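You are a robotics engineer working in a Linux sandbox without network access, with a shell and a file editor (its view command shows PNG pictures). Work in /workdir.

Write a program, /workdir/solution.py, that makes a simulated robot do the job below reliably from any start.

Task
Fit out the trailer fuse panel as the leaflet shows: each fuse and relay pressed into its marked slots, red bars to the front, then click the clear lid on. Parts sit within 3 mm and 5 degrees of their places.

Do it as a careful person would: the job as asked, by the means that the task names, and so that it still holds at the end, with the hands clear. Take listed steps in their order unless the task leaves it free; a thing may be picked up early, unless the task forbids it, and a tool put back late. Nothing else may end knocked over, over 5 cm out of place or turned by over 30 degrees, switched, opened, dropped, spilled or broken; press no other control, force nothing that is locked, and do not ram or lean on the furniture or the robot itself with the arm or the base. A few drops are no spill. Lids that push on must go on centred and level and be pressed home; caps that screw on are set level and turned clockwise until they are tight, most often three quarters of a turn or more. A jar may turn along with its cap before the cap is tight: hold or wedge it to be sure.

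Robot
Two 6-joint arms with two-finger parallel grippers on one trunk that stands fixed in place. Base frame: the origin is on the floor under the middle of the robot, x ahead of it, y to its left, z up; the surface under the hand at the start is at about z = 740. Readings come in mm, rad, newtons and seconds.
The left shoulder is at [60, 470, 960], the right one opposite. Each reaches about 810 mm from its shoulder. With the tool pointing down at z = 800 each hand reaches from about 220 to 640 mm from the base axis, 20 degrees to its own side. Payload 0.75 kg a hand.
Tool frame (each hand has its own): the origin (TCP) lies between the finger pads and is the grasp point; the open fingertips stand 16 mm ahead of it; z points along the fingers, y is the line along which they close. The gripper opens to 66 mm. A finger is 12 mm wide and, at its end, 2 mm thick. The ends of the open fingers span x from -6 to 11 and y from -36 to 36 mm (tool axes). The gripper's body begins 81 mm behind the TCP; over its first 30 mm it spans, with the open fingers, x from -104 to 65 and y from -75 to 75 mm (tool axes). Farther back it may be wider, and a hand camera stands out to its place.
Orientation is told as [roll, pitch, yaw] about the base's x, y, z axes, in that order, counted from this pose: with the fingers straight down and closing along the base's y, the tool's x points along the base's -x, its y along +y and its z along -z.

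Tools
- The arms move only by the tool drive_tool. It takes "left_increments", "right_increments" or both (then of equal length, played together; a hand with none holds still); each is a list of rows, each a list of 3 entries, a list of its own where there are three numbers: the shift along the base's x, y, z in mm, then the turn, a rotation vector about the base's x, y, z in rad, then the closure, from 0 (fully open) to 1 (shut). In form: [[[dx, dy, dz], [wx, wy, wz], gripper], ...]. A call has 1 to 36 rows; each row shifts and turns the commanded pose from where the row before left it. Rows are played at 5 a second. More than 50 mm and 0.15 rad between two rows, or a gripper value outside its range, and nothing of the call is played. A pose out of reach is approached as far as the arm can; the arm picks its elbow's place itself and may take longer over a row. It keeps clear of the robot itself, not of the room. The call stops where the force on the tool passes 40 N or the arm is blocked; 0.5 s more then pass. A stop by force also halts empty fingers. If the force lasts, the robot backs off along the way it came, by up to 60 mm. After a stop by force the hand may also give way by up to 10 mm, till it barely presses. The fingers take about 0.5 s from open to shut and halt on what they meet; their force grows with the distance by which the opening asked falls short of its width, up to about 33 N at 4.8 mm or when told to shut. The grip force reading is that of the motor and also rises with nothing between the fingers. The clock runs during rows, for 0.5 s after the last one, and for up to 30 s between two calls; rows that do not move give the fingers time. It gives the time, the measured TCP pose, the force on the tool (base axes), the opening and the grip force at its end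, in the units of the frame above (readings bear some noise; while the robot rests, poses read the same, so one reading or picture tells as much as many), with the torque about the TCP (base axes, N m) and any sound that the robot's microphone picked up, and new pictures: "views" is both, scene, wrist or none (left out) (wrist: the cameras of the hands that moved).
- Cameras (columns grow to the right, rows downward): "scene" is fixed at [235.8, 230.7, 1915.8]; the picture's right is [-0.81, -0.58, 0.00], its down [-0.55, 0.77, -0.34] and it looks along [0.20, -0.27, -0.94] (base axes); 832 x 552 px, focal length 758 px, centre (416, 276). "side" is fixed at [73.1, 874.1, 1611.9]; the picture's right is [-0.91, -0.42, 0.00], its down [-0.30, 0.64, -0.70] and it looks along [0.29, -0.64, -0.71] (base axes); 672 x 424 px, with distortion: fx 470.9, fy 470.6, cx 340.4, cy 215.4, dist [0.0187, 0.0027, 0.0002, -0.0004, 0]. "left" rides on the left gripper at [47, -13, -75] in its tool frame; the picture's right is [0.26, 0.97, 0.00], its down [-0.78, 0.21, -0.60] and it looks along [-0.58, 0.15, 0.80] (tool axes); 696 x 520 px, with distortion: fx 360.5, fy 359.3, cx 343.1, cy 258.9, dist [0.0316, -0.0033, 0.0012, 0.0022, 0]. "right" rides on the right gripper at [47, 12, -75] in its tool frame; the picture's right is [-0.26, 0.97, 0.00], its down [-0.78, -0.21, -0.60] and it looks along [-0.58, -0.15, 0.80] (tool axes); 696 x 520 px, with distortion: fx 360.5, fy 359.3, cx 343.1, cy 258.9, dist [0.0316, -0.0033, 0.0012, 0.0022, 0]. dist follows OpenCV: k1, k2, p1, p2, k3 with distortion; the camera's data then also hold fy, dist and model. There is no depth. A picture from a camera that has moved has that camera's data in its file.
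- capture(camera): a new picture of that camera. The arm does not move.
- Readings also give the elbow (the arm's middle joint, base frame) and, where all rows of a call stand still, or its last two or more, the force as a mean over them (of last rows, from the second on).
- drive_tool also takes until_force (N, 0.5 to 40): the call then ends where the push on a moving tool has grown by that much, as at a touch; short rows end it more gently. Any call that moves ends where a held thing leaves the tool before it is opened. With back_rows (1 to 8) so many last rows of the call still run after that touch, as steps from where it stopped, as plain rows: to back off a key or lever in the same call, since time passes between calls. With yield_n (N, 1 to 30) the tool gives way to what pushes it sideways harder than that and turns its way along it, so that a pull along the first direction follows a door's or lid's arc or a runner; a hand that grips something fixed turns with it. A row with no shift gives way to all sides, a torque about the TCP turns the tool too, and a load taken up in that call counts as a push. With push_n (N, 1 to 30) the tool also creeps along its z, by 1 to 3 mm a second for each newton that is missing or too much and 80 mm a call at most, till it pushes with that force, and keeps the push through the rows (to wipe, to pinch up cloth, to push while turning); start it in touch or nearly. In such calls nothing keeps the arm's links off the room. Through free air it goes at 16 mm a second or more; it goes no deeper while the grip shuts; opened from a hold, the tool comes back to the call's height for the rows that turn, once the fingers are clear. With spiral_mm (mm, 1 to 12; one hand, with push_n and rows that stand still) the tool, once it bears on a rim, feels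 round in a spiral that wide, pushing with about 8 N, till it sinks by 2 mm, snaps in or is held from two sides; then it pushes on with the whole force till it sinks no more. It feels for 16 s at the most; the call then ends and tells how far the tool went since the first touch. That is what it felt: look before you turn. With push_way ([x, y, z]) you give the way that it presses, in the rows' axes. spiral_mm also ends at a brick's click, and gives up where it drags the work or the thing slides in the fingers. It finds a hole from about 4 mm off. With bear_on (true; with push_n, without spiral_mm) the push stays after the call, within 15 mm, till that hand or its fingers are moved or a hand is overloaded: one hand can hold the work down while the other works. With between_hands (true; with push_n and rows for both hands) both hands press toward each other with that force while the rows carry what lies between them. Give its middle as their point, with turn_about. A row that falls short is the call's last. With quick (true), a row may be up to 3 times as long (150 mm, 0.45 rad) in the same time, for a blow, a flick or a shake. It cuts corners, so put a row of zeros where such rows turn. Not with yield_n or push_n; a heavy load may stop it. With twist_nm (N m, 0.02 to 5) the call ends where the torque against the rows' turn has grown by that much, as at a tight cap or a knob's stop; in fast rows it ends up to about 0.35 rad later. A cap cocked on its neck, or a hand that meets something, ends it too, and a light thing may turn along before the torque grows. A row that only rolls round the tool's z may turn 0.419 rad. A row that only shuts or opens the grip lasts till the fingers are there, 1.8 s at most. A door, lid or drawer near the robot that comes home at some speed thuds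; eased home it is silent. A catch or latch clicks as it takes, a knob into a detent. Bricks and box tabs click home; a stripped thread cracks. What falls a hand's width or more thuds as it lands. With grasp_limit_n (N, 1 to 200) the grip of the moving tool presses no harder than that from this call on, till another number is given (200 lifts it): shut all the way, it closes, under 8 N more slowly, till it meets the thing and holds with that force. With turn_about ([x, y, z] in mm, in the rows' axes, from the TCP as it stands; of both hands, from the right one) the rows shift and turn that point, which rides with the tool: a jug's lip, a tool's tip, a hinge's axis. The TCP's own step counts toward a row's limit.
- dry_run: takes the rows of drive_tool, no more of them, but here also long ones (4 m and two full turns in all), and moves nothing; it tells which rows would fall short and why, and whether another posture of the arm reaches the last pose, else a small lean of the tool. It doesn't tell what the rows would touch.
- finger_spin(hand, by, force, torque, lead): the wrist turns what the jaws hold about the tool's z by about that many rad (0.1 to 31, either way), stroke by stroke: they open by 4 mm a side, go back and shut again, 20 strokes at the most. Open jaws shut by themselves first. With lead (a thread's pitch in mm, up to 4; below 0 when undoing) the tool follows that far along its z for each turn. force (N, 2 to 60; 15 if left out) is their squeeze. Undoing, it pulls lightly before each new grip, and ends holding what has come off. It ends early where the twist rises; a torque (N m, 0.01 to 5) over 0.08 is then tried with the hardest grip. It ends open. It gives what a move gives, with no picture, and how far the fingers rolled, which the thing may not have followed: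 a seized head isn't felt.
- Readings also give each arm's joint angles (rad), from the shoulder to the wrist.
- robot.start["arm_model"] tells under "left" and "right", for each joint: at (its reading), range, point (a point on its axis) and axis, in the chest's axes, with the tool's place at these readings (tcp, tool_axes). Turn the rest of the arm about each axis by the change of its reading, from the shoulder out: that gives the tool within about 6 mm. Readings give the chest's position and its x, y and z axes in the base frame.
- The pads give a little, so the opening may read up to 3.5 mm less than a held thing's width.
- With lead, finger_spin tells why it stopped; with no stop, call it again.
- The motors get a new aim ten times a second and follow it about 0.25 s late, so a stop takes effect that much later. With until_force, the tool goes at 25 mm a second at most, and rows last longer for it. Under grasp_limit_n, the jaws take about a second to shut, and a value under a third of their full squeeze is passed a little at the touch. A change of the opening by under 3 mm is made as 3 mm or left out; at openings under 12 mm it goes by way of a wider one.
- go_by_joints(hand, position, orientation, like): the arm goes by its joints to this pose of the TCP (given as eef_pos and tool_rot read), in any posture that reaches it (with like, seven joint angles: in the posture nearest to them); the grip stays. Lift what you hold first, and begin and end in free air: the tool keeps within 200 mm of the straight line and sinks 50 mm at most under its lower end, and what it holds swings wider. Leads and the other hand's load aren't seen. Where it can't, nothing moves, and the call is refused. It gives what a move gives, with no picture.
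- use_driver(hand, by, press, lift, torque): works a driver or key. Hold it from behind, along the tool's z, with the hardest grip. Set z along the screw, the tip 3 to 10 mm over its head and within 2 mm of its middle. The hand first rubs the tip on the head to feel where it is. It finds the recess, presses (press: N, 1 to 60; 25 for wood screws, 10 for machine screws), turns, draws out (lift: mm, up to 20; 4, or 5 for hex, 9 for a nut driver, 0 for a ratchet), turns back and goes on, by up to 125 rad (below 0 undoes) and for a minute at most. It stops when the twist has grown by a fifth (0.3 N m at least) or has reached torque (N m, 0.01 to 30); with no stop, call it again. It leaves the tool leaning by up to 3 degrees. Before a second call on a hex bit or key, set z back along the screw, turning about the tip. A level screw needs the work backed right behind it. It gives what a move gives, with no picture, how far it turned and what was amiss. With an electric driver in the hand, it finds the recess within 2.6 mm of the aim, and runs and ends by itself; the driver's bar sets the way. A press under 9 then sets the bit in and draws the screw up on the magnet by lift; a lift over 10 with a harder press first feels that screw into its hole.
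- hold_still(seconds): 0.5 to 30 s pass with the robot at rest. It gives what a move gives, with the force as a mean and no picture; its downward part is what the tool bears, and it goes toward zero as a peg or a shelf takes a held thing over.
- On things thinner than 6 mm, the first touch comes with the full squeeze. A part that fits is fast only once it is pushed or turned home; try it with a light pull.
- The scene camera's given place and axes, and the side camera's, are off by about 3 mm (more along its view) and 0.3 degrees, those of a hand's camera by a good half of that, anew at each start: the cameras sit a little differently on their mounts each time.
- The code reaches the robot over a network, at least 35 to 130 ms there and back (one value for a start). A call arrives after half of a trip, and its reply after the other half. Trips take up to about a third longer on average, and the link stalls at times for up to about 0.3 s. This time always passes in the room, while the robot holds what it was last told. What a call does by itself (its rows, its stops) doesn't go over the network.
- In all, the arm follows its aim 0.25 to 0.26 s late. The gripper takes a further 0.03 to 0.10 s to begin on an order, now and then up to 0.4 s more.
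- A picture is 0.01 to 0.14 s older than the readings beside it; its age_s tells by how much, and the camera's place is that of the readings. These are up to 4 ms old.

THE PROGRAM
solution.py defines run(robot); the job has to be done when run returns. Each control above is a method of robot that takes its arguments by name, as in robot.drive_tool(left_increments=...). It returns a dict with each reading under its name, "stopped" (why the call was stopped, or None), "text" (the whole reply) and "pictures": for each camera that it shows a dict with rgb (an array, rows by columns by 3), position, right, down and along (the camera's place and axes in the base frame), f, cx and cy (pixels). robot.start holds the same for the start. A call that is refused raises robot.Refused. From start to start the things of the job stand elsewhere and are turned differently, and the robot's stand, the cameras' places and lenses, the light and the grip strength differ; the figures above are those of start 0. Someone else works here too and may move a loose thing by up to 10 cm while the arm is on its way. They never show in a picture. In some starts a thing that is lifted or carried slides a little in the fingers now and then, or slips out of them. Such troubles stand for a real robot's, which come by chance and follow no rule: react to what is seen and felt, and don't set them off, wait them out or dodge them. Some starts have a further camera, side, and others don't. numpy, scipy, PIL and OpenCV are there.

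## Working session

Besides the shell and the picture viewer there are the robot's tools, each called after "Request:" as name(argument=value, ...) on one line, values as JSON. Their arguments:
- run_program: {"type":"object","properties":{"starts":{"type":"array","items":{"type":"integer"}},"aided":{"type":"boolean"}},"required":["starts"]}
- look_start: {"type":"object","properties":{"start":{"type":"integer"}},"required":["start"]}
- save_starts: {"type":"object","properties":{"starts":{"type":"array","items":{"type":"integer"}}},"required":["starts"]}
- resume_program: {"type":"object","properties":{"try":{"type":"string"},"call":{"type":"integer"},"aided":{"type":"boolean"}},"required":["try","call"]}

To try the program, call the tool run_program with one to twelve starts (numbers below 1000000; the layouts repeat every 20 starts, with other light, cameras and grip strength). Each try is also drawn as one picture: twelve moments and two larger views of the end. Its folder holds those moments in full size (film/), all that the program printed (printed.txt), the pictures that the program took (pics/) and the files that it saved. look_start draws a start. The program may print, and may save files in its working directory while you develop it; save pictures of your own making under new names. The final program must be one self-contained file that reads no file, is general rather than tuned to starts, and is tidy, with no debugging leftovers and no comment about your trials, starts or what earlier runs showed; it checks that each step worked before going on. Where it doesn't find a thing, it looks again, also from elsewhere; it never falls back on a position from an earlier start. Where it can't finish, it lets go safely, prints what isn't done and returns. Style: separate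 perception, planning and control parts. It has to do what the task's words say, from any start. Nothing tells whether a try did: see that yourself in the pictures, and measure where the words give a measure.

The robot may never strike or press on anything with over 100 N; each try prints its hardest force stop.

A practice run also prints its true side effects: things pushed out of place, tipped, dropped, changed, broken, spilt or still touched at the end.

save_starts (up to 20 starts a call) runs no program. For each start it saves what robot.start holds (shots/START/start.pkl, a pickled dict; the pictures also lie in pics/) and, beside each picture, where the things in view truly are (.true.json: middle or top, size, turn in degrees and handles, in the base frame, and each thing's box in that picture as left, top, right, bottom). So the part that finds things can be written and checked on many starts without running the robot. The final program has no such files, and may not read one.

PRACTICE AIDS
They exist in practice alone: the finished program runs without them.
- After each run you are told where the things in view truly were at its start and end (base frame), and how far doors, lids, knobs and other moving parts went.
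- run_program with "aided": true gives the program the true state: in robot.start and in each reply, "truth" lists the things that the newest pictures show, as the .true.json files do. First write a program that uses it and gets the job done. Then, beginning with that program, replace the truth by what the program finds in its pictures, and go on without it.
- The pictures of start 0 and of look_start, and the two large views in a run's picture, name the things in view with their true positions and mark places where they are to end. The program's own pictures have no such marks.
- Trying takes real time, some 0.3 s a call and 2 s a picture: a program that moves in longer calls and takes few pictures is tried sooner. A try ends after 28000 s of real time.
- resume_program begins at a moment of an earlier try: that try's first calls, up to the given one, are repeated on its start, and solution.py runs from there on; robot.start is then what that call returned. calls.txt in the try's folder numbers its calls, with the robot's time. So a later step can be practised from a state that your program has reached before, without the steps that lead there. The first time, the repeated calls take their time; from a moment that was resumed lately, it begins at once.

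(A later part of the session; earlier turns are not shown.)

Request:
run_program(starts=[100,101,102,103,104,105,106,107,108,109,110,111])

```text
start 100: the program ran to its end; ended at 795 s after 371 calls; force stops 0; side effects: none; picture: runs/044_start100/film.png
truly, at the start (base frame, mm): plug-in relay middle [510.0, -196.0, 767.0], turned -7.0 degrees; plug-in relay middle [574.0, -203.0, 767.0], turned -97.0 degrees; plug-in relay middle [447.0, -188.0, 767.0], turned 173.0 degrees; maxi fuse middle [610.0, 147.0, 765.0], turned -101.0 degrees; maxi fuse middle [519.0, 166.0, 765.0], turned -101.0 degrees; maxi fuse middle [655.0, 138.0, 765.0], turned -101.0 degrees; maxi fuse middle [565.0, 157.0, 765.0], turned -101.0 degrees; clear panel lid middle [407.0, -9.0, 770.0], turned -86.0 degrees; wooden relay block middle [510.0, -196.0, 750.0], turned -97.0 degrees; wooden fuse block middle [587.0, 152.0, 750.0], turned -101.0 degrees; banded short socket middle [460.0, 385.0, 759.0], turned -61.0 degrees; banded short socket middle [535.0, 380.0, 759.0], turned -77.0 degrees; banded short socket middle [470.0, 450.0, 759.0], turned -135.0 degrees; banded deep socket middle [620.0, 380.0, 778.0], turned -109.0 degrees; banded short socket middle [545.0, 445.0, 759.0], turned -93.0 degrees; banded deep socket middle [630.0, 450.0, 778.0], turned -125.0 degrees
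truly, at the end (base frame, mm): plug-in relay middle [574.0, 22.0, 778.0], turned -90.0 degrees; plug-in relay middle [574.0, -30.0, 778.0], turned -90.0 degrees; plug-in relay middle [574.0, -82.0, 778.0], turned -90.0 degrees; maxi fuse middle [529.0, 26.0, 775.0], turned -90.0 degrees; maxi fuse middle [529.0, -11.0, 775.0], turned -90.0 degrees; maxi fuse middle [529.0, -49.0, 775.0], turned -90.0 degrees; maxi fuse middle [529.0, -88.0, 775.0], turned -90.0 degrees; clear panel lid middle [550.0, -30.0, 792.0], turned -90.0 degrees; banded short socket middle [470.0, 450.0, 759.0], turned -135.0 degrees; banded short socket middle [460.0, 385.0, 759.0], turned -61.0 degrees; banded short socket middle [545.0, 445.0, 759.0], turned -93.0 degrees; banded short socket middle [535.0, 380.0, 759.0], turned -77.0 degrees; socket holder middle [560.0, 670.0, 753.0], turned -90.0 degrees
All relays, fuses and the lid are fitted.

start 101: the program ran to its end; ended at 530 s after 257 calls; force stops 0; side effects: none; picture: runs/044_start101/film.png
truly, at the start (base frame, mm): plug-in relay middle [423.0, -262.0, 767.0], turned -1.0 degrees; plug-in relay middle [487.0, -263.0, 767.0], turned -91.0 degrees; plug-in relay middle [359.0, -261.0, 767.0], turned 179.0 degrees; maxi fuse middle [373.0, 85.0, 765.0], turned -79.0 degrees; maxi fuse middle [283.0, 68.0, 765.0], turned -79.0 degrees; maxi fuse middle [418.0, 94.0, 765.0], turned -79.0 degrees; maxi fuse middle [328.0, 76.0, 765.0], turned -79.0 degrees; clear panel lid middle [321.0, -119.0, 770.0], turned -106.0 degrees; wooden fuse block middle [351.0, 81.0, 750.0], turned -79.0 degrees; wooden relay block middle [423.0, -262.0, 750.0], turned -91.0 degrees; banded short socket middle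 [360.0, 335.0, 759.0], turned -61.0 degrees; banded short socket middle [435.0, 330.0, 759.0], turned -77.0 degrees; banded deep socket middle [520.0, 330.0, 778.0], turned -109.0 degrees; fuse panel leaflet middle [719.0, -148.0, 873.0], turned -94.0 degrees
truly, at the end (base frame, mm): plug-in relay middle [474.0, -28.0, 778.0], turned -90.0 degrees; plug-in relay middle [474.0, -80.0, 778.0], turned -90.0 degrees; plug-in relay middle [474.0, -132.0, 778.0], turned -90.0 degrees; maxi fuse middle [429.0, -24.0, 775.0], turned -90.0 degrees; maxi fuse middle [429.0, -61.0, 775.0], turned -90.0 degrees; maxi fuse middle [429.0, -99.0, 775.0], turned -90.0 degrees; maxi fuse middle [429.0, -137.0, 775.0], turned -90.0 degrees; clear panel lid middle [450.0, -80.0, 792.0], turned -90.0 degrees; banded short socket middle [370.0, 400.0, 759.0], turned -135.0 degrees; banded short socket middle [360.0, 335.0, 759.0], turned -61.0 degrees; banded short socket middle [445.0, 395.0, 759.0], turned -93.0 degrees; socket holder middle [460.0, 620.0, 753.0], turned -90.0 degrees; banded short socket middle [435.0, 330.0, 759.0], turned -77.0 degrees; banded deep socket middle [530.0, 400.0, 778.0], turned -125.0 degrees; wooden relay block middle [416.0, -264.0, 750.0], turned -91.0 degrees; banded deep socket middle [520.0, 330.0, 778.0], turned -109.0 degrees
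All relays, fuses and the lid are fitted.

start 102: the program ran to its end; ended at 564 s after 257 calls; force stops 0; side effects: none; picture: runs/044_start102/film.png
truly, at the start (base frame, mm): plug-in relay middle [326.0, -279.0, 767.0], turned -18.0 degrees; plug-in relay middle [387.0, -299.0, 767.0], turned -108.0 degrees; plug-in relay middle [265.0, -260.0, 767.0], turned 162.0 degrees; maxi fuse middle [409.0, 164.0, 765.0], turned -83.0 degrees; maxi fuse middle [318.0, 153.0, 765.0], turned -83.0 degrees; maxi fuse middle [455.0, 170.0, 765.0], turned -83.0 degrees; maxi fuse middle [363.0, 159.0, 765.0], turned -83.0 degrees; clear panel lid middle [271.0, -74.0, 770.0], turned -93.0 degrees; wooden fuse block middle [386.0, 162.0, 750.0], turned -83.0 degrees; wooden relay block middle [326.0, -279.0, 750.0], turned -108.0 degrees; fuse panel leaflet middle [606.0, 24.0, 873.0], turned -91.0 degrees; banded short socket middle [385.0, 330.0, 759.0], turned -77.0 degrees; banded short socket middle [310.0, 335.0, 759.0], turned -61.0 degrees; banded deep socket middle [470.0, 330.0, 778.0], turned -109.0 degrees; banded short socket middle [395.0, 395.0, 759.0], turned -93.0 degrees; banded short socket middle [320.0, 400.0, 759.0], turned -135.0 degrees
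truly, at the end (base frame, mm): plug-in relay middle [424.0, -28.0, 778.0], turned -90.0 degrees; plug-in relay middle [424.0, -80.0, 777.0], turned -90.0 degrees; plug-in relay middle [424.0, -132.0, 777.0], turned -90.0 degrees; maxi fuse middle [379.0, -23.0, 775.0], turned -90.0 degrees; maxi fuse middle [379.0, -61.0, 775.0], turned -90.0 degrees; maxi fuse middle [379.0, -99.0, 775.0], turned -90.0 degrees; maxi fuse middle [379.0, -137.0, 775.0], turned -90.0 degrees; clear panel lid middle [400.0, -80.0, 792.0], turned -90.0 degrees; banded short socket middle [320.0, 400.0, 759.0], turned -135.0 degrees; banded short socket middle [310.0, 335.0, 759.0], turned -61.0 degrees; banded short socket middle [395.0, 395.0, 759.0], turned -93.0 degrees; socket holder middle [410.0, 620.0, 753.0], turned -90.0 degrees; banded short socket middle [385.0, 330.0, 759.0], turned -77.0 degrees; wooden relay block middle [320.0, -283.0, 750.0], turned -107.0 degrees; banded deep socket middle [480.0, 400.0, 778.0], turned -125.0 degrees; banded deep socket middle [470.0, 330.0, 778.0], turned -109.0 degrees
All relays, fuses and the lid are fitted.

start 103: the program ran to its end; ended at 553 s after 262 calls; force stops 0; side effects: none; picture: runs/044_start103/film.png
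truly, at the start (base frame, mm): plug-in relay middle [440.0, -211.0, 767.0], turned -13.0 degrees; plug-in relay middle [503.0, -225.0, 767.0], turned -103.0 degrees; plug-in relay middle [378.0, -197.0, 767.0], turned 167.0 degrees; maxi fuse middle [466.0, 222.0, 765.0], turned -61.0 degrees; maxi fuse middle [385.0, 178.0, 765.0], turned -61.0 degrees; maxi fuse middle [507.0, 244.0, 765.0], turned -61.0 degrees; maxi fuse middle [426.0, 200.0, 765.0], turned -61.0 degrees; clear panel lid middle [297.0, 2.0, 770.0], turned -99.0 degrees; wooden relay block middle [440.0, -211.0, 750.0], turned -103.0 degrees; wooden fuse block middle [446.0, 211.0, 750.0], turned -61.0 degrees; banded short socket middle [360.0, 385.0, 759.0], turned -61.0 degrees; fuse panel leaflet middle [682.0, -89.0, 873.0], turned -83.0 degrees; banded short socket middle [435.0, 380.0, 759.0], turned -77.0 degrees
truly, at the end (base frame, mm): plug-in relay middle [474.0, 22.0, 778.0], turned -90.0 degrees; plug-in relay middle [474.0, -30.0, 778.0], turned -90.0 degrees; plug-in relay middle [474.0, -82.0, 778.0], turned -90.0 degrees; maxi fuse middle [429.0, 27.0, 775.0], turned -90.0 degrees; maxi fuse middle [429.0, -11.0, 775.0], turned -90.0 degrees; maxi fuse middle [429.0, -49.0, 775.0], turned -90.0 degrees; maxi fuse middle [429.0, -86.0, 775.0], turned -90.0 degrees; clear panel lid middle [450.0, -30.0, 792.0], turned -90.0 degrees; banded short socket middle [370.0, 450.0, 759.0], turned -135.0 degrees; banded short socket middle [360.0, 385.0, 759.0], turned -61.0 degrees; banded short socket middle [445.0, 445.0, 759.0], turned -93.0 degrees; banded short socket middle [435.0, 380.0, 759.0], turned -77.0 degrees; socket holder middle [460.0, 670.0, 753.0], turned -90.0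 degrees; banded deep socket middle [530.0, 450.0, 778.0], turned -125.0 degrees; banded deep socket middle [520.0, 380.0, 778.0], turned -109.0 degrees; wooden relay block middle [432.0, -217.0, 750.0], turned -102.0 degrees
All relays, fuses and the lid are fitted.

start 104: the program ran to its end; ended at 594 s after 275 calls; force stops 0; side effects: none; picture: runs/044_start104/film.png
truly, at the start (base frame, mm): plug-in relay middle [370.0, -179.0, 767.0], turned -19.0 degrees; plug-in relay middle [431.0, -199.0, 767.0], turned -109.0 degrees; plug-in relay middle [310.0, -158.0, 767.0], turned 161.0 degrees; maxi fuse middle [435.0, 228.0, 765.0], turned -51.0 degrees; maxi fuse middle [364.0, 171.0, 765.0], turned -51.0 degrees; maxi fuse middle [471.0, 257.0, 765.0], turned -51.0 degrees; maxi fuse middle [400.0, 199.0, 765.0], turned -51.0 degrees; clear panel lid middle [292.0, 3.0, 770.0], turned -90.0 degrees; wooden fuse block middle [417.0, 214.0, 750.0], turned -51.0 degrees; wooden relay block middle [370.0, -179.0, 750.0], turned -109.0 degrees; banded short socket middle [360.0, 435.0, 759.0], turned -61.0 degrees; banded short socket middle [435.0, 430.0, 759.0], turned -77.0 degrees; banded deep socket middle [520.0, 430.0, 778.0], turned -109.0 degrees
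truly, at the end (base frame, mm): plug-in relay middle [474.0, 72.0, 778.0], turned -90.0 degrees; plug-in relay middle [474.0, 20.0, 778.0], turned -90.0 degrees; plug-in relay middle [474.0, -32.0, 778.0], turned -90.0 degrees; maxi fuse middle [429.0, 77.0, 775.0], turned -90.0 degrees; maxi fuse middle [429.0, 39.0, 775.0], turned -90.0 degrees; maxi fuse middle [429.0, 1.0, 775.0], turned -90.0 degrees; maxi fuse middle [429.0, -37.0, 775.0], turned -90.0 degrees; clear panel lid middle [450.0, 20.0, 792.0], turned -90.0 degrees; banded short socket middle [360.0, 435.0, 759.0], turned -61.0 degrees; banded deep socket middle [520.0, 430.0, 778.0], turned -109.0 degrees; wooden fuse block middle [402.0, 221.0, 750.0], turned -52.0 degrees; wooden relay block middle [367.0, -185.0, 750.0], turned -108.0 degrees
Trying again, since the lid is not where it was.
All relays, fuses and the lid are fitted.

start 105: the program ran to its end; ended at 865 s after 374 calls; force stops 0; side effects: none; picture: runs/044_start105/film.png
truly, at the start (base frame, mm): plug-in relay middle [355.0, -372.0, 767.0], turned -16.0 degrees; plug-in relay middle [416.0, -390.0, 767.0], turned -106.0 degrees; plug-in relay middle [293.0, -355.0, 767.0], turned 164.0 degrees; maxi fuse middle [405.0, 14.0, 765.0], turned -102.0 degrees; maxi fuse middle [315.0, 33.0, 765.0], turned -102.0 degrees; maxi fuse middle [450.0, 5.0, 765.0], turned -102.0 degrees; maxi fuse middle [360.0, 24.0, 765.0], turned -102.0 degrees; clear panel lid middle [309.0, -186.0, 770.0], turned 99.0 degrees; wooden fuse block middle [383.0, 19.0, 750.0], turned -102.0 degrees; wooden relay block middle [355.0, -372.0, 750.0], turned -106.0 degrees; banded short socket middle [360.0, 235.0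, 759.0], turned -61.0 degrees; banded short socket middle [435.0, 230.0, 759.0], turned -77.0 degrees; banded deep socket middle [520.0, 230.0, 778.0], turned -109.0 degrees; banded short socket middle [370.0, 300.0, 759.0], turned -135.0 degrees; fuse panel leaflet middle [694.0, -213.0, 873.0], turned -99.0 degrees; banded short socket middle [445.0, 295.0, 759.0], turned -93.0 degrees
truly, at the end (base frame, mm): plug-in relay middle [474.0, -128.0, 778.0], turned -90.0 degrees; plug-in relay middle [474.0, -180.0, 777.0], turned -90.0 degrees; plug-in relay middle [474.0, -232.0, 778.0], turned -90.0 degrees; maxi fuse middle [429.0, -123.0, 775.0], turned -90.0 degrees; maxi fuse middle [429.0, -162.0, 775.0], turned -90.0 degrees; maxi fuse middle [429.0, -200.0, 775.0], turned -90.0 degrees; maxi fuse middle [429.0, -238.0, 775.0], turned 90.0 degrees; clear panel lid middle [450.0, -180.0, 792.0], turned 90.0 degrees; wooden relay block middle [350.0, -376.0, 750.0], turned -106.0 degrees; socket holder middle [460.0, 520.0, 753.0], turned -90.0 degrees; banded short socket middle [370.0, 300.0, 759.0], turned -135.0 degrees; banded short socket middle [445.0, 295.0, 759.0], turned -93.0 degrees; banded short socket middle [360.0, 235.0, 759.0], turned -61.0 degrees; banded short socket middle [435.0, 230.0, 759.0], turned -77.0 degrees; banded deep socket middle [530.0, 300.0, 778.0], turned -125.0 degrees
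Trying again, since the 50 A fuse doesn't click home.
Trying again, since the 50 A fuse can't be put anywhere as it is held.
All relays, fuses and the lid are fitted.

start 106: the program ran to its end; ended at 1426 s after 464 calls; force stops 0; side effects: none; picture: runs/044_start106/film.png
truly, at the start (base frame, mm): plug-in relay middle [450.0, -248.0, 767.0], turned 15.0 degrees; plug-in relay middle [512.0, -231.0, 767.0], turned -75.0 degrees; plug-in relay middle [388.0, -265.0, 767.0], turned -165.0 degrees; maxi fuse middle [478.0, 153.0, 765.0], turned -92.0 degrees; maxi fuse middle [386.0, 156.0, 765.0], turned -92.0 degrees; maxi fuse middle [524.0, 152.0, 765.0], turned -92.0 degrees; maxi fuse middle [432.0, 154.0, 765.0], turned -92.0 degrees; clear panel lid middle [354.0, 16.0, 770.0], turned -85.0 degrees; wooden relay block middle [450.0, -248.0, 750.0], turned -75.0 degrees; wooden fuse block middle [455.0, 154.0, 750.0], turned -92.0 degrees; banded short socket middle [410.0, 385.0, 759.0], turned -61.0 degrees
truly, at the end (base frame, mm): plug-in relay middle [524.0, 22.0, 778.0], turned -90.0 degrees; plug-in relay middle [524.0, -31.0, 779.0], turned -90.0 degrees; plug-in relay middle [524.0, -82.0, 778.0], turned -90.0 degrees; maxi fuse middle [479.0, 27.0, 775.0], turned -90.0 degrees; maxi fuse middle [479.0, -11.0, 775.0], turned -90.0 degrees; maxi fuse middle [479.0, -49.0, 775.0], turned -90.0 degrees; maxi fuse middle [479.0, -87.0, 775.0], turned -90.0 degrees; clear panel lid middle [500.0, -30.0, 792.0], turned -90.0 degrees; banded short socket middle [420.0, 450.0, 759.0], turned -135.0 degrees; banded short socket middle [410.0, 385.0, 759.0], turned -61.0 degrees; banded short socket middle [495.0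, 445.0, 759.0], turned -93.0 degrees; banded short socket middle [485.0, 380.0, 759.0], turned -77.0 degrees; socket holder middle [510.0, 670.0, 753.0], turned -90.0 degrees; banded deep socket middle [580.0, 450.0, 778.0], turned -125.0 degrees; banded deep socket middle [570.0, 380.0, 778.0], turned -109.0 degrees; wooden relay block middle [444.0, -253.0, 750.0], turned -75.0 degrees
Trying again, since the TURN relay is not where it was.
Trying again, since the TURN relay is not where it was.
Trying again, since the TURN relay is not to be seen.
Trying again, since the TURN relay is not to be seen.
Trying again, since the TURN relay is not to be seen.
Trying again, since the TURN relay is not to be seen.
Trying again, since the TURN relay is not to be seen.
Trying again, since the TURN relay is not to be seen.
Trying again, since the TURN relay is not to be seen.
Trying again, since the TURN relay is not to be seen.
Trying again, since the TURN relay is not to be seen.
Trying again, since the TURN relay is not to be seen.
Trying again, since the TURN relay is not to be seen.
Trying again, since the TURN relay is not to be seen.
Trying again, since the TURN relay is not to be seen.
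Trying again, since the TURN relay is not to be seen.
Trying again, since the TURN relay is not where it was.
All relays, fuses and the lid are fitted.

start 107: the program ran to its end; ended at 571 s after 267 calls; force stops 0; side effects: none; picture: runs/044_start107/film.png
truly, at the start (base frame, mm): plug-in relay middle [313.0, -245.0, 767.0], turned 23.0 degrees; plug-in relay middle [372.0, -220.0, 767.0], turned -67.0 degrees; plug-in relay middle [254.0, -270.0, 767.0], turned -157.0 degrees; maxi fuse middle [442.0, 161.0, 765.0], turned -71.0 degrees; maxi fuse middle [355.0, 131.0, 765.0], turned -71.0 degrees; maxi fuse middle [486.0, 176.0, 765.0], turned -71.0 degrees; maxi fuse middle [399.0, 146.0, 765.0], turned -71.0 degrees; clear panel lid middle [266.0, -20.0, 770.0], turned -89.0 degrees; wooden relay block middle [313.0, -245.0, 750.0], turned -67.0 degrees; wooden fuse block middle [421.0, 154.0, 750.0], turned -71.0 degrees; banded short socket middle [310.0, 385.0, 759.0], turned -61.0 degrees; banded short socket middle [385.0, 380.0, 759.0], turned -77.0 degrees; fuse panel leaflet middle [648.0, 81.0, 873.0], turned -91.0 degrees; banded deep socket middle [470.0, 380.0, 778.0], turned -109.0 degrees
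truly, at the end (base frame, mm): plug-in relay middle [424.0, 21.0, 778.0], turned -89.0 degrees; plug-in relay middle [424.0, -30.0, 777.0], turned -90.0 degrees; plug-in relay middle [424.0, -82.0, 777.0], turned -90.0 degrees; maxi fuse middle [379.0, 27.0, 775.0], turned -90.0 degrees; maxi fuse middle [379.0, -11.0, 775.0], turned -90.0 degrees; maxi fuse middle [379.0, -49.0, 775.0], turned -90.0 degrees; maxi fuse middle [379.0, -87.0, 775.0], turned -90.0 degrees; clear panel lid middle [400.0, -30.0, 792.0], turned -90.0 degrees; banded short socket middle [320.0, 450.0, 759.0], turned -135.0 degrees; banded short socket middle [310.0, 385.0, 759.0], turned -61.0 degrees; banded short socket middle [395.0, 445.0, 759.0], turned -93.0 degrees; banded short socket middle [385.0, 380.0, 759.0], turned -77.0 degrees; banded deep socket middle [480.0, 450.0, 778.0], turned -125.0 degrees; socket holder middle [410.0, 670.0, 753.0], turned -90.0 degrees; banded deep socket middle [470.0, 380.0, 778.0], turned -109.0 degrees; wooden relay block middle [307.0, -249.0, 750.0], turned -67.0 degrees
All relays, fuses and the lid are fitted.

start 108: the program ran to its end; ended at 572 s after 261 calls; force stops 0; side effects: none; picture: runs/044_start108/film.png
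truly, at the start (base frame, mm): plug-in relay middle [371.0, -329.0, 767.0], turned -34.0 degrees; plug-in relay middle [424.0, -365.0, 767.0], turned -124.0 degrees; plug-in relay middle [319.0, -293.0, 767.0], turned 146.0 degrees; maxi fuse middle [393.0, 98.0, 765.0], turned -118.0 degrees; maxi fuse middle [312.0, 141.0, 765.0], turned -118.0 degrees; maxi fuse middle [433.0, 76.0, 765.0], turned -118.0 degrees; maxi fuse middle [352.0, 119.0, 765.0], turned -118.0 degrees; clear panel lid middle [249.0, -67.0, 770.0], turned -93.0 degrees; wooden fuse block middle [373.0, 109.0, 750.0], turned -118.0 degrees; wooden relay block middle [371.0, -329.0, 750.0], turned -124.0 degrees; banded short socket middle [385.0, 280.0, 759.0], turned -77.0 degrees; banded short socket middle [310.0, 285.0, 759.0], turned -61.0 degrees; banded deep socket middle [470.0, 280.0, 778.0], turned -109.0 degrees; fuse panel leaflet middle [657.0, -80.0, 873.0], turned -96.0 degrees; banded short socket middle [395.0, 345.0, 759.0], turned -93.0 degrees; banded short socket middle [320.0, 350.0, 759.0], turned -135.0 degrees
truly, at the end (base frame, mm): plug-in relay middle [424.0, -78.0, 778.0], turned -90.0 degrees; plug-in relay middle [424.0, -130.0, 778.0], turned -90.0 degrees; plug-in relay middle [424.0, -182.0, 778.0], turned -90.0 degrees; maxi fuse middle [379.0, -73.0, 775.0], turned -90.0 degrees; maxi fuse middle [379.0, -111.0, 775.0], turned -90.0 degrees; maxi fuse middle [379.0, -150.0, 775.0], turned -90.0 degrees; maxi fuse middle [379.0, -188.0, 775.0], turned -90.0 degrees; clear panel lid middle [400.0, -130.0, 792.0], turned -90.0 degrees; banded short socket middle [320.0, 350.0, 759.0], turned -135.0 degrees; socket holder middle [410.0, 570.0, 753.0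], turned -90.0 degrees; wooden relay block middle [364.0, -332.0, 750.0], turned -126.0 degrees; banded short socket middle [395.0, 345.0, 759.0], turned -93.0 degrees; banded short socket middle [310.0, 285.0, 759.0], turned -61.0 degrees; banded deep socket middle [480.0, 350.0, 778.0], turned -125.0 degrees; banded short socket middle [385.0, 280.0, 759.0], turned -77.0 degrees; banded deep socket middle [470.0, 280.0, 778.0], turned -109.0 degrees
All relays, fuses and the lid are fitted.

start 109: the program ran to its end; ended at 567 s after 271 calls; force stops 0; side effects: none; picture: runs/044_start109/film.png
truly, at the start (base frame, mm): plug-in relay middle [372.0, -160.0, 767.0], turned 8.0 degrees; plug-in relay middle [436.0, -151.0, 767.0], turned -82.0 degrees; plug-in relay middle [309.0, -169.0, 767.0], turned -172.0 degrees; maxi fuse middle [437.0, 242.0, 765.0], turned -78.0 degrees; maxi fuse middle [348.0, 223.0, 765.0], turned -78.0 degrees; maxi fuse middle [482.0, 252.0, 765.0], turned -78.0 degrees; maxi fuse middle [392.0, 232.0, 765.0], turned -78.0 degrees; clear panel lid middle [300.0, -6.0, 770.0], turned -90.0 degrees; wooden relay block middle [372.0, -160.0, 750.0], turned -82.0 degrees; wooden fuse block middle [415.0, 237.0, 750.0], turned -78.0 degrees; banded short socket middle [435.0, 430.0, 759.0], turned -77.0 degrees; banded short socket middle [360.0, 435.0, 759.0], turned -61.0 degrees; banded deep socket middle [520.0, 430.0, 778.0], turned -109.0 degrees; fuse panel leaflet middle [683.0, 128.0, 873.0], turned -84.0 degrees; banded short socket middle [445.0, 495.0, 759.0], turned -93.0 degrees; banded short socket middle [370.0, 500.0, 759.0], turned -135.0 degrees
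truly, at the end (base frame, mm): plug-in relay middle [474.0, 72.0, 778.0], turned -90.0 degrees; plug-in relay middle [474.0, 20.0, 778.0], turned -90.0 degrees; plug-in relay middle [474.0, -32.0, 778.0], turned -90.0 degrees; maxi fuse middle [429.0, 77.0, 775.0], turned -90.0 degrees; maxi fuse middle [429.0, 39.0, 774.0], turned -90.0 degrees; maxi fuse middle [429.0, 1.0, 775.0], turned -90.0 degrees; maxi fuse middle [429.0, -36.0, 775.0], turned -90.0 degrees; clear panel lid middle [450.0, 20.0, 792.0], turned -90.0 degrees; banded short socket middle [370.0, 500.0, 759.0], turned -135.0 degrees; banded short socket middle [360.0, 435.0, 759.0], turned -61.0 degrees; banded short socket middle [445.0, 495.0, 759.0], turned -93.0 degrees; banded short socket middle [435.0, 430.0, 759.0], turned -77.0 degrees; banded deep socket middle [530.0, 500.0, 778.0], turned -125.0 degrees; banded deep socket middle [520.0, 430.0, 778.0], turned -109.0 degrees; socket holder middle [460.0, 720.0, 753.0], turned -90.0 degrees; wooden fuse block middle [397.0, 242.0, 750.0], turned -77.0 degrees
All relays, fuses and the lid are fitted.

start 110: the program ran to its end; ended at 581 s after 274 calls; force stops 0; side effects: none; picture: runs/044_start110/film.png
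truly, at the start (base frame, mm): plug-in relay middle [444.0, -297.0, 767.0], turned 22.0 degrees; plug-in relay middle [504.0, -273.0, 767.0], turned -68.0 degrees; plug-in relay middle [385.0, -320.0, 767.0], turned -158.0 degrees; maxi fuse middle [467.0, 120.0, 765.0], turned -100.0 degrees; maxi fuse middle [376.0, 135.0, 765.0], turned -100.0 degrees; maxi fuse middle [512.0, 112.0, 765.0], turned -100.0 degrees; maxi fuse middle [421.0, 127.0, 765.0], turned -100.0 degrees; clear panel lid middle [310.0, -66.0, 770.0], turned 72.0 degrees; wooden fuse block middle [444.0, 124.0, 750.0], turned -100.0 degrees; wooden relay block middle [444.0, -297.0, 750.0], turned -68.0 degrees; banded short socket middle [360.0, 335.0, 759.0], turned -61.0 degrees; banded short socket middle [435.0, 330.0, 759.0], turned -77.0 degrees; banded deep socket middle [520.0, 330.0, 778.0], turned -109.0 degrees; fuse panel leaflet middle [682.0, -74.0, 873.0], turned -82.0 degrees; banded short socket middle [370.0, 400.0, 759.0], turned -135.0 degrees; banded short socket middle [445.0, 395.0, 759.0], turned -93.0 degrees
truly, at the end (base frame, mm): plug-in relay middle [474.0, -29.0, 778.0], turned -89.0 degrees; plug-in relay middle [474.0, -80.0, 778.0], turned -90.0 degrees; plug-in relay middle [474.0, -132.0, 778.0], turned -90.0 degrees; maxi fuse middle [429.0, -23.0, 775.0], turned -90.0 degrees; maxi fuse middle [429.0, -61.0, 775.0], turned -90.0 degrees; maxi fuse middle [429.0, -99.0, 774.0], turned -90.0 degrees; maxi fuse middle [429.0, -138.0, 775.0], turned -90.0 degrees; clear panel lid middle [450.0, -80.0, 792.0], turned 90.0 degrees; banded short socket middle [370.0, 400.0, 759.0], turned -135.0 degrees; banded short socket middle [360.0, 335.0, 759.0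], turned -61.0 degrees; banded short socket middle [445.0, 395.0, 759.0], turned -93.0 degrees; socket holder middle [460.0, 620.0, 753.0], turned -90.0 degrees; banded short socket middle [435.0, 330.0, 759.0], turned -77.0 degrees; wooden relay block middle [435.0, -301.0, 750.0], turned -68.0 degrees; banded deep socket middle [530.0, 400.0, 778.0], turned -125.0 degrees; banded deep socket middle [520.0, 330.0, 778.0], turned -109.0 degrees
All relays, fuses and the lid are fitted.

start 111: the program ran to its end; ended at 568 s after 268 calls; force stops 0; side effects: none; picture: runs/044_start111/film.png
truly, at the start (base frame, mm): plug-in relay middle [382.0, -309.0, 767.0], turned -2.0 degrees; plug-in relay middle [446.0, -311.0, 767.0], turned -92.0 degrees; plug-in relay middle [318.0, -307.0, 767.0], turned 178.0 degrees; maxi fuse middle [389.0, 96.0, 765.0], turned -93.0 degrees; maxi fuse middle [297.0, 101.0, 765.0], turned -93.0 degrees; maxi fuse middle [435.0, 94.0, 765.0], turned -93.0 degrees; maxi fuse middle [343.0, 99.0, 765.0], turned -93.0 degrees; clear panel lid middle [245.0, -113.0, 770.0], turned 87.0 degrees; wooden relay block middle [382.0, -309.0, 750.0], turned -92.0 degrees; wooden fuse block middle [366.0, 97.0, 750.0], turned -93.0 degrees; fuse panel leaflet middle [658.0, -54.0, 873.0], turned -84.0 degrees; banded short socket middle [310.0, 335.0, 759.0], turned -61.0 degrees; banded short socket middle [385.0, 330.0, 759.0], turned -77.0 degrees; banded deep socket middle [470.0, 330.0, 778.0], turned -109.0 degrees
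truly, at the end (base frame, mm): plug-in relay middle [424.0, -29.0, 778.0], turned -89.0 degrees; plug-in relay middle [424.0, -80.0, 778.0], turned -90.0 degrees; plug-in relay middle [424.0, -132.0, 778.0], turned -90.0 degrees; maxi fuse middle [379.0, -23.0, 775.0], turned -90.0 degrees; maxi fuse middle [379.0, -62.0, 775.0], turned -90.0 degrees; maxi fuse middle [379.0, -99.0, 775.0], turned -90.0 degrees; maxi fuse middle [379.0, -137.0, 775.0], turned -90.0 degrees; clear panel lid middle [400.0, -80.0, 792.0], turned 90.0 degrees; banded short socket middle [320.0, 400.0, 759.0], turned -135.0 degrees; banded short socket middle [310.0, 335.0, 759.0], turned -61.0 degrees; banded short socket middle [395.0, 395.0, 759.0], turned -93.0 degrees; socket holder middle [410.0, 620.0, 753.0], turned -90.0 degrees; wooden relay block middle [377.0, -313.0, 750.0], turned -91.0 degrees; banded short socket middle [385.0, 330.0, 759.0], turned -77.0 degrees; banded deep socket middle [480.0, 400.0, 778.0], turned -125.0 degrees; banded deep socket middle [470.0, 330.0, 778.0], turned -109.0 degrees
All relays, fuses and the lid are fitted.
```

```bash
cd /workdir; sed 's/np.float64//g;s/np.int64//g' runs/044_start106/trace.txt | sed -n 1,175p | grep -v "follow the" | cut -c1-130
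```

```text
  3    panel score 0.7074784636497498
  3    block merit 0.4758429150887188
  3    block merit 0.20251400919627893
  3    lid merit 1.9859000180155184
  5    panel ((0.97), (421), array([13.7, -1.3,  4. ,  1.7, -0.5, -2.1]))
  7    panel ((0.9), (350), array([-0.7, -0.5, -0.1,  0.1,  0.1,  0. ]))
  9    panel ((0.96), (441), array([ 0.1, -0.3,  0.1, -0.1, -0. ,  0. ]))
 11    panel ((0.89), (440), array([-0.2,  0.2, -0. , -0. ,  0. ,  0. ]))
 14    panel ((0.9), (444), array([11.8, -2.2, -3.7, -1.1, -2. ,  1. ]))
 16    panel ((0.78), (335), array([-3.2, -2.9, -0.1, -0. ,  0. ,  0.2]))
 18    panel ((0.97), (404), array([-1.1,  0.1,  0.1, -0. ,  0.1,  0.1]))
 20    panel ((0.99), (366), array([-0.4,  0.3, -0.4, -0.1, -0.2,  0. ]))
 22   == the TAIL relay right [  0.    0.1  23.5  15.7 -15.7  89. ]
 27    locate 0.77 162 0.72 [-1.5  1.9 -0.1  0.1 -0.1  0.4]
 29    locate 0.91 193 0.89 [-0.3  0.1  0.  -0.2  0.1 -0.1]
 29    reach [-0.4 -0.3 -0.7  0.3  0.   0. ] [-0.2  0.5  1.6]
 30    shut 26.5 [0.2 0.8 2.5]
 32    hold 0.87 188 [-0.4  0.3 -0.2 -0.   0.   0.1]
 32    place True [52. 24.  0.  0.  0.  0.]
 35    panel ((1.0), (143), array([-0.5,  0.3, -0.2, -0. , -0.1, -0.1]))
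 35    hold 0.86 187 [-0.3  0.1 -0.2 -0.  -0.1 -0.1]
 35    hover [ 6.5 -2.4  1.2  0.1 -0.1 -0.7]
 37    panel ((1.0), (124), array([-0. ,  0.4, -0.1, -0. , -0. , -0. ]))
 37    hold 0.83 180 [-0.3  0.1 -0.2 -0.1 -0.1 -0.1]
 37    hover [-0.5  0.7 -0.7  0.   0.   0.1]
 38    peck [-1.3 -1.6  0.1 -0.4  0.4  0. ] [0.5 1.4 5. ]
 39    panel ((1.0), (107), array([ 0.1,  0.2, -0.1, -0. , -0.1, -0. ]))
 39    hold 0.84 181 [-0.4 -0.  -0.2 -0.3 -0.  -0.1]
 40    peck [ 0.3 -0.   1.8 -0.3  0.1 -0. ] [0.5 0.4 2.4]
 41    sink [ 0.  -0.4  2.9 -0.4  0.1  0.1] [-0.9 -0.7  5.7]
 42    panel ((0.98), (105), array([-0.1,  0.1,  0. , -0. , -0. , -0. ]))
 42    hold 0.82 174 [-0.4 -0.  -0.2 -0.4  0.  -0.2]
 43    push 1 0 [-0.1 -0.2 -6.8 -0.5  0.2  0. ] [-3.2 -2.2  7.8]
 44    push 3 0 [-0.1 -0.2 -5.2 -0.3  0.1 -0. ] [-7.5 -5.6 11.6]
 45    push 6 0 [-0.2 -0.2 -4.7 -0.2  0.3  0. ] [-6.4 -4.4 15. ]
 46    push 10 0 [-0.2  0.2 -4.  -0.2  0.2  0.1] [-4.9 -3.3 18.4]
 47    !! drive_tool None ['heard: snap']
 47    push 14 0 [-0.1  0.1  0.1 -0.3  0.4 -0.1] [ 0.6  1.6 19.1]
 48    eased [-0.2 -0.   0.3 -0.3  0.2 -0. ] [-3.5 -2.4  5.4]
 51    panel ((1.0), (105), array([-0.1, -0.1, -0.2, -0. , -0. , -0.1]))
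 51    locate 0.84 175 0.88 [ 0.1  0.3 -0.2  0.1  0.3  0. ]
 51    left at [ 0.3 -0.1 -0.2  0.3 -0.1  0. ]
 53   == the STOP relay right [  2.1  -0.   23.3  54.1  -0.  171.7]
 58    locate 0.9 187 0.99 [ 0.6 -0.3 -0.6 -0.2 -0.1  0.8]
 60    locate 0.88 173 0.96 [-0.2 -0.2 -0.1 -0.   0.   0. ]
 60    reach [ 0.7 -0.4 -0.8  0.2  0.1  0.1] [0.4 0.4 1.5]
 61    shut 26.5 [1.  0.1 3.5]
 63    hold 0.92 208 [-0.1  0.  -0.2 -0.1 -0.1 -0.1]
 63    place True [ 0. 24.  0.  0.  0.  0.]
 66    panel ((0.76), (122), array([-0.4, -0.4,  0.1, -0.1, -0. , -0. ]))
 66    hold 0.67 150 [-0.6 -0.1 -7.3 -0.3  1.1 -0.2]
 66    hover [ 7.6 -0.8 10.3 -1.2 -1.7 -0.9]
 68    panel ((0.92), (164), array([-0. , -0. ,  0.1, -0. ,  0. , -0. ]))
 68    hold 0.69 154 [-0.6 -0.1 -7.3 -0.3  1.1 -0.2]
 68    hover [-2.1 -0.2 -3.1 -0.2  0.1  0.4]
 69    peck [ 1.1 -2.9 -0.1 -0.3  0.1 -0.3] [-0.6 -0.1  3.9]
 70    panel ((0.85), (117), array([ 0.1,  0. , -0.1, -0. , -0. , -0. ]))
 70    hold 0.67 150 [-0.6 -0.  -7.3 -0.3  1.2 -0.2]
 71    peck [ 1.  -0.8 -0.3 -0.4  0.3 -0.3] [1.  0.4 4. ]
 72    peck [-0.4 -0.  -0.3 -0.2 -0.   0. ] [-3.9 -2.4  5. ]
 73    panel ((0.83), (105), array([-0.1,  0. , -0. , -0. ,  0. , -0. ]))
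 73    hold 0.66 147 [-0.6 -0.1 -7.2 -0.4  1.2 -0.2]
 74    peck [ 0.2  0.8 -0.4 -0.2  0.   0.1] [1.3 1.  4.1]
 75    peck [-0.3 -0.9 -0.5 -0.3 -0.   0.1] [-0.7  0.6  4.5]
 76    panel ((0.85), (115), array([-0. , -0.1,  0.1, -0. ,  0. , -0. ]))
 76    hold 0.67 149 [-0.7 -0.1 -7.3 -0.4  1.1 -0.2]
 77    peck [-0.7 -0.3 -0.3 -0.2  0.2 -0. ] [-0.4  0.3  3.8]
 78    peck [ 0.3  0.5 -0.2  0.2  0.1 -0.3] [1.4 0.7 3. ]
 79    panel ((0.91), (106), array([-0. , -0.1, -0.1,  0. , -0. , -0. ]))
 79    hold 0.67 149 [-0.5 -0.1 -7.2 -0.4  0.9 -0.2]
 80    peck [ 0.3  0.5 -0.4  0.2 -0.3  0.2] [-1.9 -1.   4.9]
 81    peck [ 0.6  0.7 -0.3  0.4 -0.3  0. ] [-1.5 -1.2  2.7]
 82    panel ((0.88), (105), array([-0. , -0.1, -0. , -0. ,  0. , -0. ]))
 82    hold 0.67 150 [-0.6 -0.1 -7.2 -0.4  1.1 -0.2]
 83    peck [-1.3 -1.9 -0.5 -0.   0.  -0.2] [ 0.2 -1.   3.6]
 84    peck [ 0.3  1.3 -0.3  0.  -0.  -0.2] [-1.3 -0.6  3.3]
 85    panel ((0.9), (104), array([ 0. , -0.1, -0.1, -0. ,  0. , -0. ]))
 85    hold 0.68 152 [-0.7 -0.1 -7.3 -0.3  1.3 -0.2]
 86    peck [-2.6 -0.2 -0.5 -0.2  0.   0.2] [0.8 0.4 4.4]
 87    peck [ 1.6 -1.2 -0.4 -0.2  0.2 -0.2] [0.9 1.1 3.9]
 88    panel ((0.86), (107), array([-0.2,  0. ,  0. , -0. , -0. , -0. ]))
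 88    hold 0.65 145 [-0.6 -0.1 -7.2 -0.4  1.1 -0.2]
 89    peck [-0.3  2.3  2.2  0.4 -0.3  0.1] [-1.7 -1.2  4.2]
 90    panel ((0.86), (107), array([-0.1,  0.1, -0. ,  0. ,  0. , -0. ]))
 90    hold 0.63 138 [-0.4 -0.  -7.1 -0.3  0.8 -0.2]
 91    push 1 0 [-0.3  2.2 -8.1  0.5 -0.1  0. ] [-2.2 -3.   7.2]
 92    push 3 0 [-0.3  2.6 -6.6  0.5 -0.2  0.2] [-2.3 -2.8  8.8]
 93    push 6 0 [-0.1  2.4 -5.   0.5 -0.3  0.2] [-6.1 -5.2 11.2]
 94    push 10 0 [-0.1  2.5 -4.4  0.2 -0.3  0.3] [-2.3 -2.8 16.4]
 95    push 14 0 [-0.2  2.5 -4.   0.2 -0.2  0.2] [-3.4 -3.2 20.2]
 96    push 18 0 [-0.1  2.2 -3.6  0.1 -0.2  0.3] [-3.5 -2.7 23.1]
 97    !! drive_tool None ['heard: snap']
 97    push 21 0 [-0.2  1.8 -0.7  0.1  0.   0.5] [ 1.9  1.5 23.6]
 98    eased [-0.4  1.6 -0.5  0.5 -0.2  0.1] [-6.2 -2.5  2.7]
101    panel ((0.86), (134), array([-0.1, -0. , -0.1,  0. ,  0. ,  0.1]))
101    locate 0.77 172 0.75 [ 1.1  0.2  0.7 -0.1  0.4 -0.1]
101    left at [ 0.2 -1.1  0.7  0.4  0.1 -0.1]
103   == the TURN relay right [  0.    1.4  23.4 -23.5 -23.5 -87.8]
108    locate 0.78 163 0.69 [ 0.3  0.6  0.1  0.2 -0.1 -1.1]
110    locate 0.85 180 0.81 [ 0.2 -0.   0.   0.1 -0.1  0. ]
110    reach [ 0.3  1.1 -0.5  0.3  0.2  0.2] [0.5 0.9 1.1]
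111    shut 26.5 [-0.5 -0.5  1.2]
113    hold 0.83 185 [-0.1 -0.2 -0.1 -0.   0.2  0.1]
113    place False [-38. -15.  11.  -0.  -0. -90.]
116    panel ((1.0), (135), array([ 0. , -0.1, -0. , -0. , -0. ,  0. ]))
116    hold 0.85 188 [-0.1 -0.1 -0.2  0.1  0.2 -0. ]
116    hover [ 4.6 -0.   0.9  0.2 -1.4 -0.2]
118    panel ((0.98), (127), array([-0.2,  0.1,  0.1, -0. ,  0. ,  0. ]))
118    hold 0.86 192 [-0.1 -0.1 -0.2 -0.   0.2  0.1]
118    hover [ 0.4 -0.6 -2.  -0.2 -0.2 -0.2]
120    lower [-0.8  0.7 -0.2  0.1  0.2 -0.2] [-1.   0.3  1.2]
123    panel ((0.98), (143), array([-0.4,  0. ,  0.3, -0. ,  0. ,  0. ]))
123    locate 0.85 196 0.79 [-0.1 -0.1 -0.2 -0.2  0.2 -0.2]
123    left at [ 0.8 -0.6 -0.   0.1 -0.4  0. ]
125   == the TURN relay left [ -0.   -1.4  23.4  23.5 -23.5  87.8]
130    locate 0.26 58 0.4 [ 0.7  3.2  0.2 -0.1 -0.1  0.8]
130 Trying again, since the TURN relay is not where it was.
133   == the TURN relay left [ -0.   -2.8  23.1  31.3 -31.3  86. ]
138    locate 0.3 67 0.35 [11.2 13.6  0.8  0.2  0.1 -0.1]
138 Trying again, since the TURN relay is not where it was.
148    recognise 0.34 0.45 [472.1  37.9 749.2] 6
148 Trying again, since the TURN relay is not to be seen.
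156    recognise 0.31 0.37 [470.7  23.2 761.2] 98
156 Trying again, since the TURN relay is not to be seen.
164    recognise 0.36 0.39 [468.7  34.8 748.8] 0
164 Trying again, since the TURN relay is not to be seen.
172    recognise 0.34 0.45 [470.6  38.7 753.6] 9
172 Trying again, since the TURN relay is not to be seen.
180    recognise 0.28 0.38 [470.6  32.8 768. ] 8
180 Trying again, since the TURN relay is not to be seen.
188    recognise 0.29 0.45 [469.5  29.8 766.2] 172
188 Trying again, since the TURN relay is not to be seen.
196    recognise 0.3 0.46 [473.   35.1 749.7] 8
196 Trying again, since the TURN relay is not to be seen.
204    recognise 0.39 0.4 [466.3  32.4 750. ] 10
204 Trying again, since the TURN relay is not to be seen.
212    recognise 0.35 0.42 [463.3  25.5 756.2] 57
212 Trying again, since the TURN relay is not to be seen.
220    recognise 0.26 0.46 [464.6  27.6 767.9] 89
220 Trying again, since the TURN relay is not to be seen.
228    recognise 0.33 0.4 [469.7  32.4 768.9] 8
228 Trying again, since the TURN relay is not to be seen.
```

```bash
cd /workdir; sed 's/np.float64//g;s/np.int64//g' runs/044_start105/trace.txt | grep -v "follow the" | awk '/== the 50/{f=1} f' | head -110 | cut -c1-130
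```

```text
117   == the 50 A fuse right [ -1.6   0.   21.4  15.7  -0.  179.3]
122    locate 0.74 143 0.8 [-2.2  0.   0.1  0.8 -0.1  0.3]
124    locate 0.7 134 0.86 [-0.3 -0.5  0.4 -0.9 -0.   0.3]
124    reach [0.5 0.7 1.7 0.2 0.9 0.2] [0.4 1.1 1.7]
125    shut 6.6 [-2.1 -2.4  3. ]
127    hold 0.66 93 [ 1.4  0.3  0.9  0.2 -0.1  0.2]
127    place True [ 57. -21.   0.   0.   0.   0.]
130    panel ((0.97), (115), array([-0.1, -0.1, -0.1, -0. , -0. ,  0.1]))
130    hold 0.63 89 [ 1.6  0.3  1.2  0.1 -0.1  0.2]
130    hover [-2.6 -8.   1.6 -0.5 -0.7 -0.3]
132    panel ((0.95), (83), array([-0.1, -0.3, -0. ,  0. , -0. ,  0.1]))
132    hold 0.65 90 [ 1.8  0.1  1.3 -0.  -0.2  0.2]
132    hover [ 0.2  1.7  0.7 -0.2 -0.2  0. ]
133    peck [-0.5  0.6  2.1  0.1  0.1  0.4] [1.2 1.3 2.4]
134    panel ((1.0), (69), array([-0. , -0.2, -0. ,  0. , -0. ,  0. ]))
134    hold 0.66 91 [ 2.2  0.1  1.5 -0.1 -0.7 -0. ]
135    push 1 0 [-0.4  0.2 -8.3  0.4  0.1  0.6] [0.  1.1 4.7]
136    push 3 0 [-0.3 -0.  -5.1  0.3  0.2  0.5] [0.6 1.  6.4]
137    push 6 0 [-0.4  0.1 -3.8  0.3  0.2  0.4] [ 0.5  0.5 10. ]
138    push 10 0 [-0.1  1.6  1.2  0.5 -0.1  0.3] [0.8 0.6 9.3]
139    push 14 0 [-0.4  1.5  1.3  0.4 -0.   0.4] [-1.9 -1.6 24.3]
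140    push 18 0 [-0.6  1.5  1.4  0.4  0.1  0.3] [-1.5 -1.9 29.3]
141    push 21 0 [-0.5  1.6  1.4  0.2  0.1  0.4] [-0.8 -1.5 32.7]
142    push 24 0 [-0.5  1.6  1.2  0.3  0.1  0.4] [-2.1 -1.4 30.9]
143    push 18 3 [-0.5  2.   1.3  3.   0.3  0.3] [-2.1 -0.6 22.5]
144    push 18 -3 [-0.5  0.8  1.2 -2.5 -0.   0.3] [-1.2 -1.1 28.4]
145    push 27 0 [-0.6  1.6  1.3  0.   0.3  0.5] [-3.1 -1.3 30.5]
146    push 21 5 [-0.5  2.1  1.8  5.   0.   0.6] [-4.3 -2.4 27.4]
147    push 21 -5 [-0.6 -0.1  1.1 -4.9 -0.2  0.3] [-1.5 -2.5 34.1]
148    eased [-0.2  0.6  1.1  0.1  0.   0.3] [-1.4  0.6  3.5]
149    pull 0 1.0647929966810352 [ 4.   3.9 -3.9]
150    pull 4 1.3504727281266469 [ 4.5  3.5 -5.7]
151    pull 8 1.7333940163160833 [ 4.9  2.6 -6. ]
152    pull 12 5.758683001942927 [ 2.2  0.9 -4.9]
152 Trying again, since the 50 A fuse doesn't click home.
153    pull 0 6.6612705231285645 [-0.2  0.  -2.4]
155    hold 0.66 89 [0.5 0.2 5.6 0.2 0.4 0. ]
155 Trying again, since the 50 A fuse can't be put anywhere as it is held.
159    lower [-1.3 -4.1 -5.8  1.1 -1.2 -0.1] [0.7 1.7 1.9]
160    lower [-1.2 -3.7 -4.   1.1 -1.2 -0. ] [1.1 0.3 1.1]
161    lower [-0.9 -3.  -1.4  1.2 -1.3 -0. ] [-0.5 -1.1  3.7]
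162    lower [-0.9 -3.3 -1.3  1.1 -1.3 -0. ] [-2.2 -3.4  7.5]
173    recognise 0.86 0.87 [254.2 -19.8 745.3] 87
173   == the 50 A fuse left [  -3.    15.     4.4    0.  -127.3 -127.3]
178    locate 0.98 149 0.98 [ 0.9 -0.4 -3.1  1.4 -0.  -1.1]
179    reach [ 1.2 -1.6  1.4 -0.3 -0.5  0. ] [0.1 2.  5.6]
181    locate 0.92 140 0.9 [-0.2 -0.3 -0.1  0.5  0.2  0.5]
181    reach [ 1.4 -0.1  0.9  0.2 -0.5  0.6] [-0.5  1.7  4.5]
182    shut 33.1 [0.5 0.1 4.6]
184    hold 0.84 128 [ 0.3 -1.4 -0.6 -0.  -0.2  0.1]
184    place False [262.6 100.6 744.5   0.  127.3 127.3]
187    hold 0.8 123 [ 0.2 -1.7 -0.5 -0.  -0.1  0.1]
187    hover [-2.   2.2 -9.6  1.2  0.3 -0.5]
189    hold 0.82 125 [ 0.2 -1.6 -0.5  0.1  0.   0.1]
189    hover [ 1.5  0.1  0.4 -0.3  0.  -0. ]
191    lower [ 1.1 -1.7  1.1 -0.2 -0.1  0.2] [-1.3  0.5  2.2]
192    lower [ 1.  -1.6  1.1 -0.2 -0.   0.2] [-0.5  0.7  5. ]
195    locate 0.93 141 0.89 [ 0.2 -0.   0.1  0.  -0.3  0.8]
195    left at [-1.2  1.8 -1.1  0.2  0.8 -0.5]
197   == the 50 A fuse left [ -11.1   13.2    4.4   29.6 -110.4 -110.4]
202    locate 0.96 147 0.95 [ 1.8  0.  -0.4 -0.1  0.2  0.9]
203    reach [ 1.7 -1.1 -0.6  0.2 -0.3  0.2] [0.5 0.2 4.4]
204    reach [ 1.8 -1.7 -0.9 -0.3 -0.3 -0. ] [-2.6  4.   5.3]
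206    locate 0.97 155 0.99 [-0.4  0.1 -0.1 -0.1  0.1 -1.3]
206    reach [ 1.  -1.4 -0.4 -0.2 -1.6  0.1] [-3.4  6.8  7.5]
207    shut 32.8 [-0.5  2.2  6.5]
209    hold 0.94 149 [ 0.2 -0.2 -0.7 -0.   0.4  0.3]
209    place False [262.6 100.6 754.6  46.7  80.9 -46.7]
212    hold 0.92 147 [ 0.2  0.2 -0.7 -0.   0.4 -0.3]
212    hover [ 2.3 -2.5 -7.4 -1.1 -2.2  1.3]
214    hold 0.96 154 [ 0.2  0.1 -0.7  0.   0.3 -0.3]
214    hover [ 1.5 -0.1 -1.2  0.1 -0.   0. ]
216    lower [-0.4  0.4 -1.1  0.2 -0.1  0. ] [-2.1  2.2  2.1]
217    lower [-0.5  1.2 -0.8  0.5  0.1  0. ] [-2.2  2.3  4.9]
220    locate 0.89 136 0.86 [ 0.7  0.2 -0.4 -0.5 -1.8  0.8]
220    left at [ 0.4 -0.7  0.2 -1.7 -1.7  0.4]
222   == the 50 A fuse right [ -4.8   0.   20.    0.  -55.    0. ]
227    locate 0.83 189 0.5 [ 0.1 -1.8 -0.3 -0.4  3.1 -4.3]
228    reach [ 2.3  3.6  1.   0.4 -0.2 -0.1] [-3.9 -8.6  5.2]
230    locate 0.89 179 0.81 [-0.2 -1.1 -0.1  0.8  1.3 -5.1]
230    reach [-0.1  0.7  0.7 -1.2  4.8 -0.7] [-4.5 -7.9  5.5]
231    shut 7.0 [-2.8 -4.4  3.1]
233    hold 0.69 106 [ 1.5 -0.4  0.4 -0.2  0.3 -0.2]
233    place True [ 57. -21.   0.   0.   0. 180.]
236    panel ((0.94), (288), array([-0.1, -0.5, -0.2, -0.1, -0. ,  0.1]))
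236    hold 0.78 130 [-0.7 -0.4  0.3  0.5  0.1 -0.3]
236    hover [ 0.6 -3.2  5.2 -0.7 -2.  -0.5]
238    panel ((0.93), (274), array([ 0.1,  0. , -0.2,  0. ,  0. ,  0.1]))
238    hold 0.75 123 [-0.7 -0.3  0.3  0.6  0.   0. ]
238    hover [-1.4 -0.1 -1.4 -0.3  0.1 -0.4]
239    peck [ 0.1  1.   1.1 -0.3 -0.1  0. ] [-5.8 -2.2  8. ]
240    sink [-0.4 -0.6  5.  -0.5 -0.2  0.1] [-4.  -0.6  5. ]
241    panel ((0.84), (155), array([ 0.1,  0. , -0.1,  0. ,  0. ,  0. ]))
241    hold 0.74 95 [-2.2  0.1  0.2  0.3  0.2  0.1]
242    push 1 0 [-0.2  0.3 -4.3 -0.4  0.2 -0. ] [-4.4 -1.6  7.5]
243    push 3 0 [-0.2 -0.  -2.7 -0.7  0.4 -0.1] [-4.7 -1.7 12.2]
244    push 6 0 [-0.1  0.1  0.4 -0.6  0.4  0.1] [-3.5 -0.1 11.9]
245    push 10 0 [-0.5 -0.   0.9 -0.5  0.5 -0.1] [-5.8 -2.6 20.4]
246    !! drive_tool None ['heard: snap']
246    push 14 0 [-0.5 -0.3  1.4 -0.6  0.7 -0.4] [-5.9 -1.2 23.8]
247    eased [-0.4 -0.5  1.4 -0.6  0.4 -0.2] [-2.5 -1.6  7.9]
250    panel ((0.92), (222), array([ 0. , -0. , -0.1,  0. ,  0. ,  0. ]))
250    locate 0.59 111 0.68 [-0.6 -0.2 -0.7  0.1 -0.3  0.5]
250    left at [ 0.2 -0.6 -0.7  0.3  0.1  0.5]
252   == the 40 A fuse right [ -0.1   0.   21.5  31.3  -0.  177.3]
257    locate 0.71 135 0.96 [-2.2  1.2  0.1  0.4  0.   0.8]
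259    locate 0.73 141 1.0 [-0.4 -0.2  0.5 -0.   0.   0.1]
259    reach [ 0.6  1.5  1.8  0.1 -0.   0.1] [-3.3 -2.5  2. ]
260    reach [-1.1 -0.5 -2.  -0.1  0.2  0.1] [0.5 1.1 1.1]
262    locate 0.73 141 1.0 [ 0.3 -0.2 -0.2 -0.1  0.  -0.2]
```

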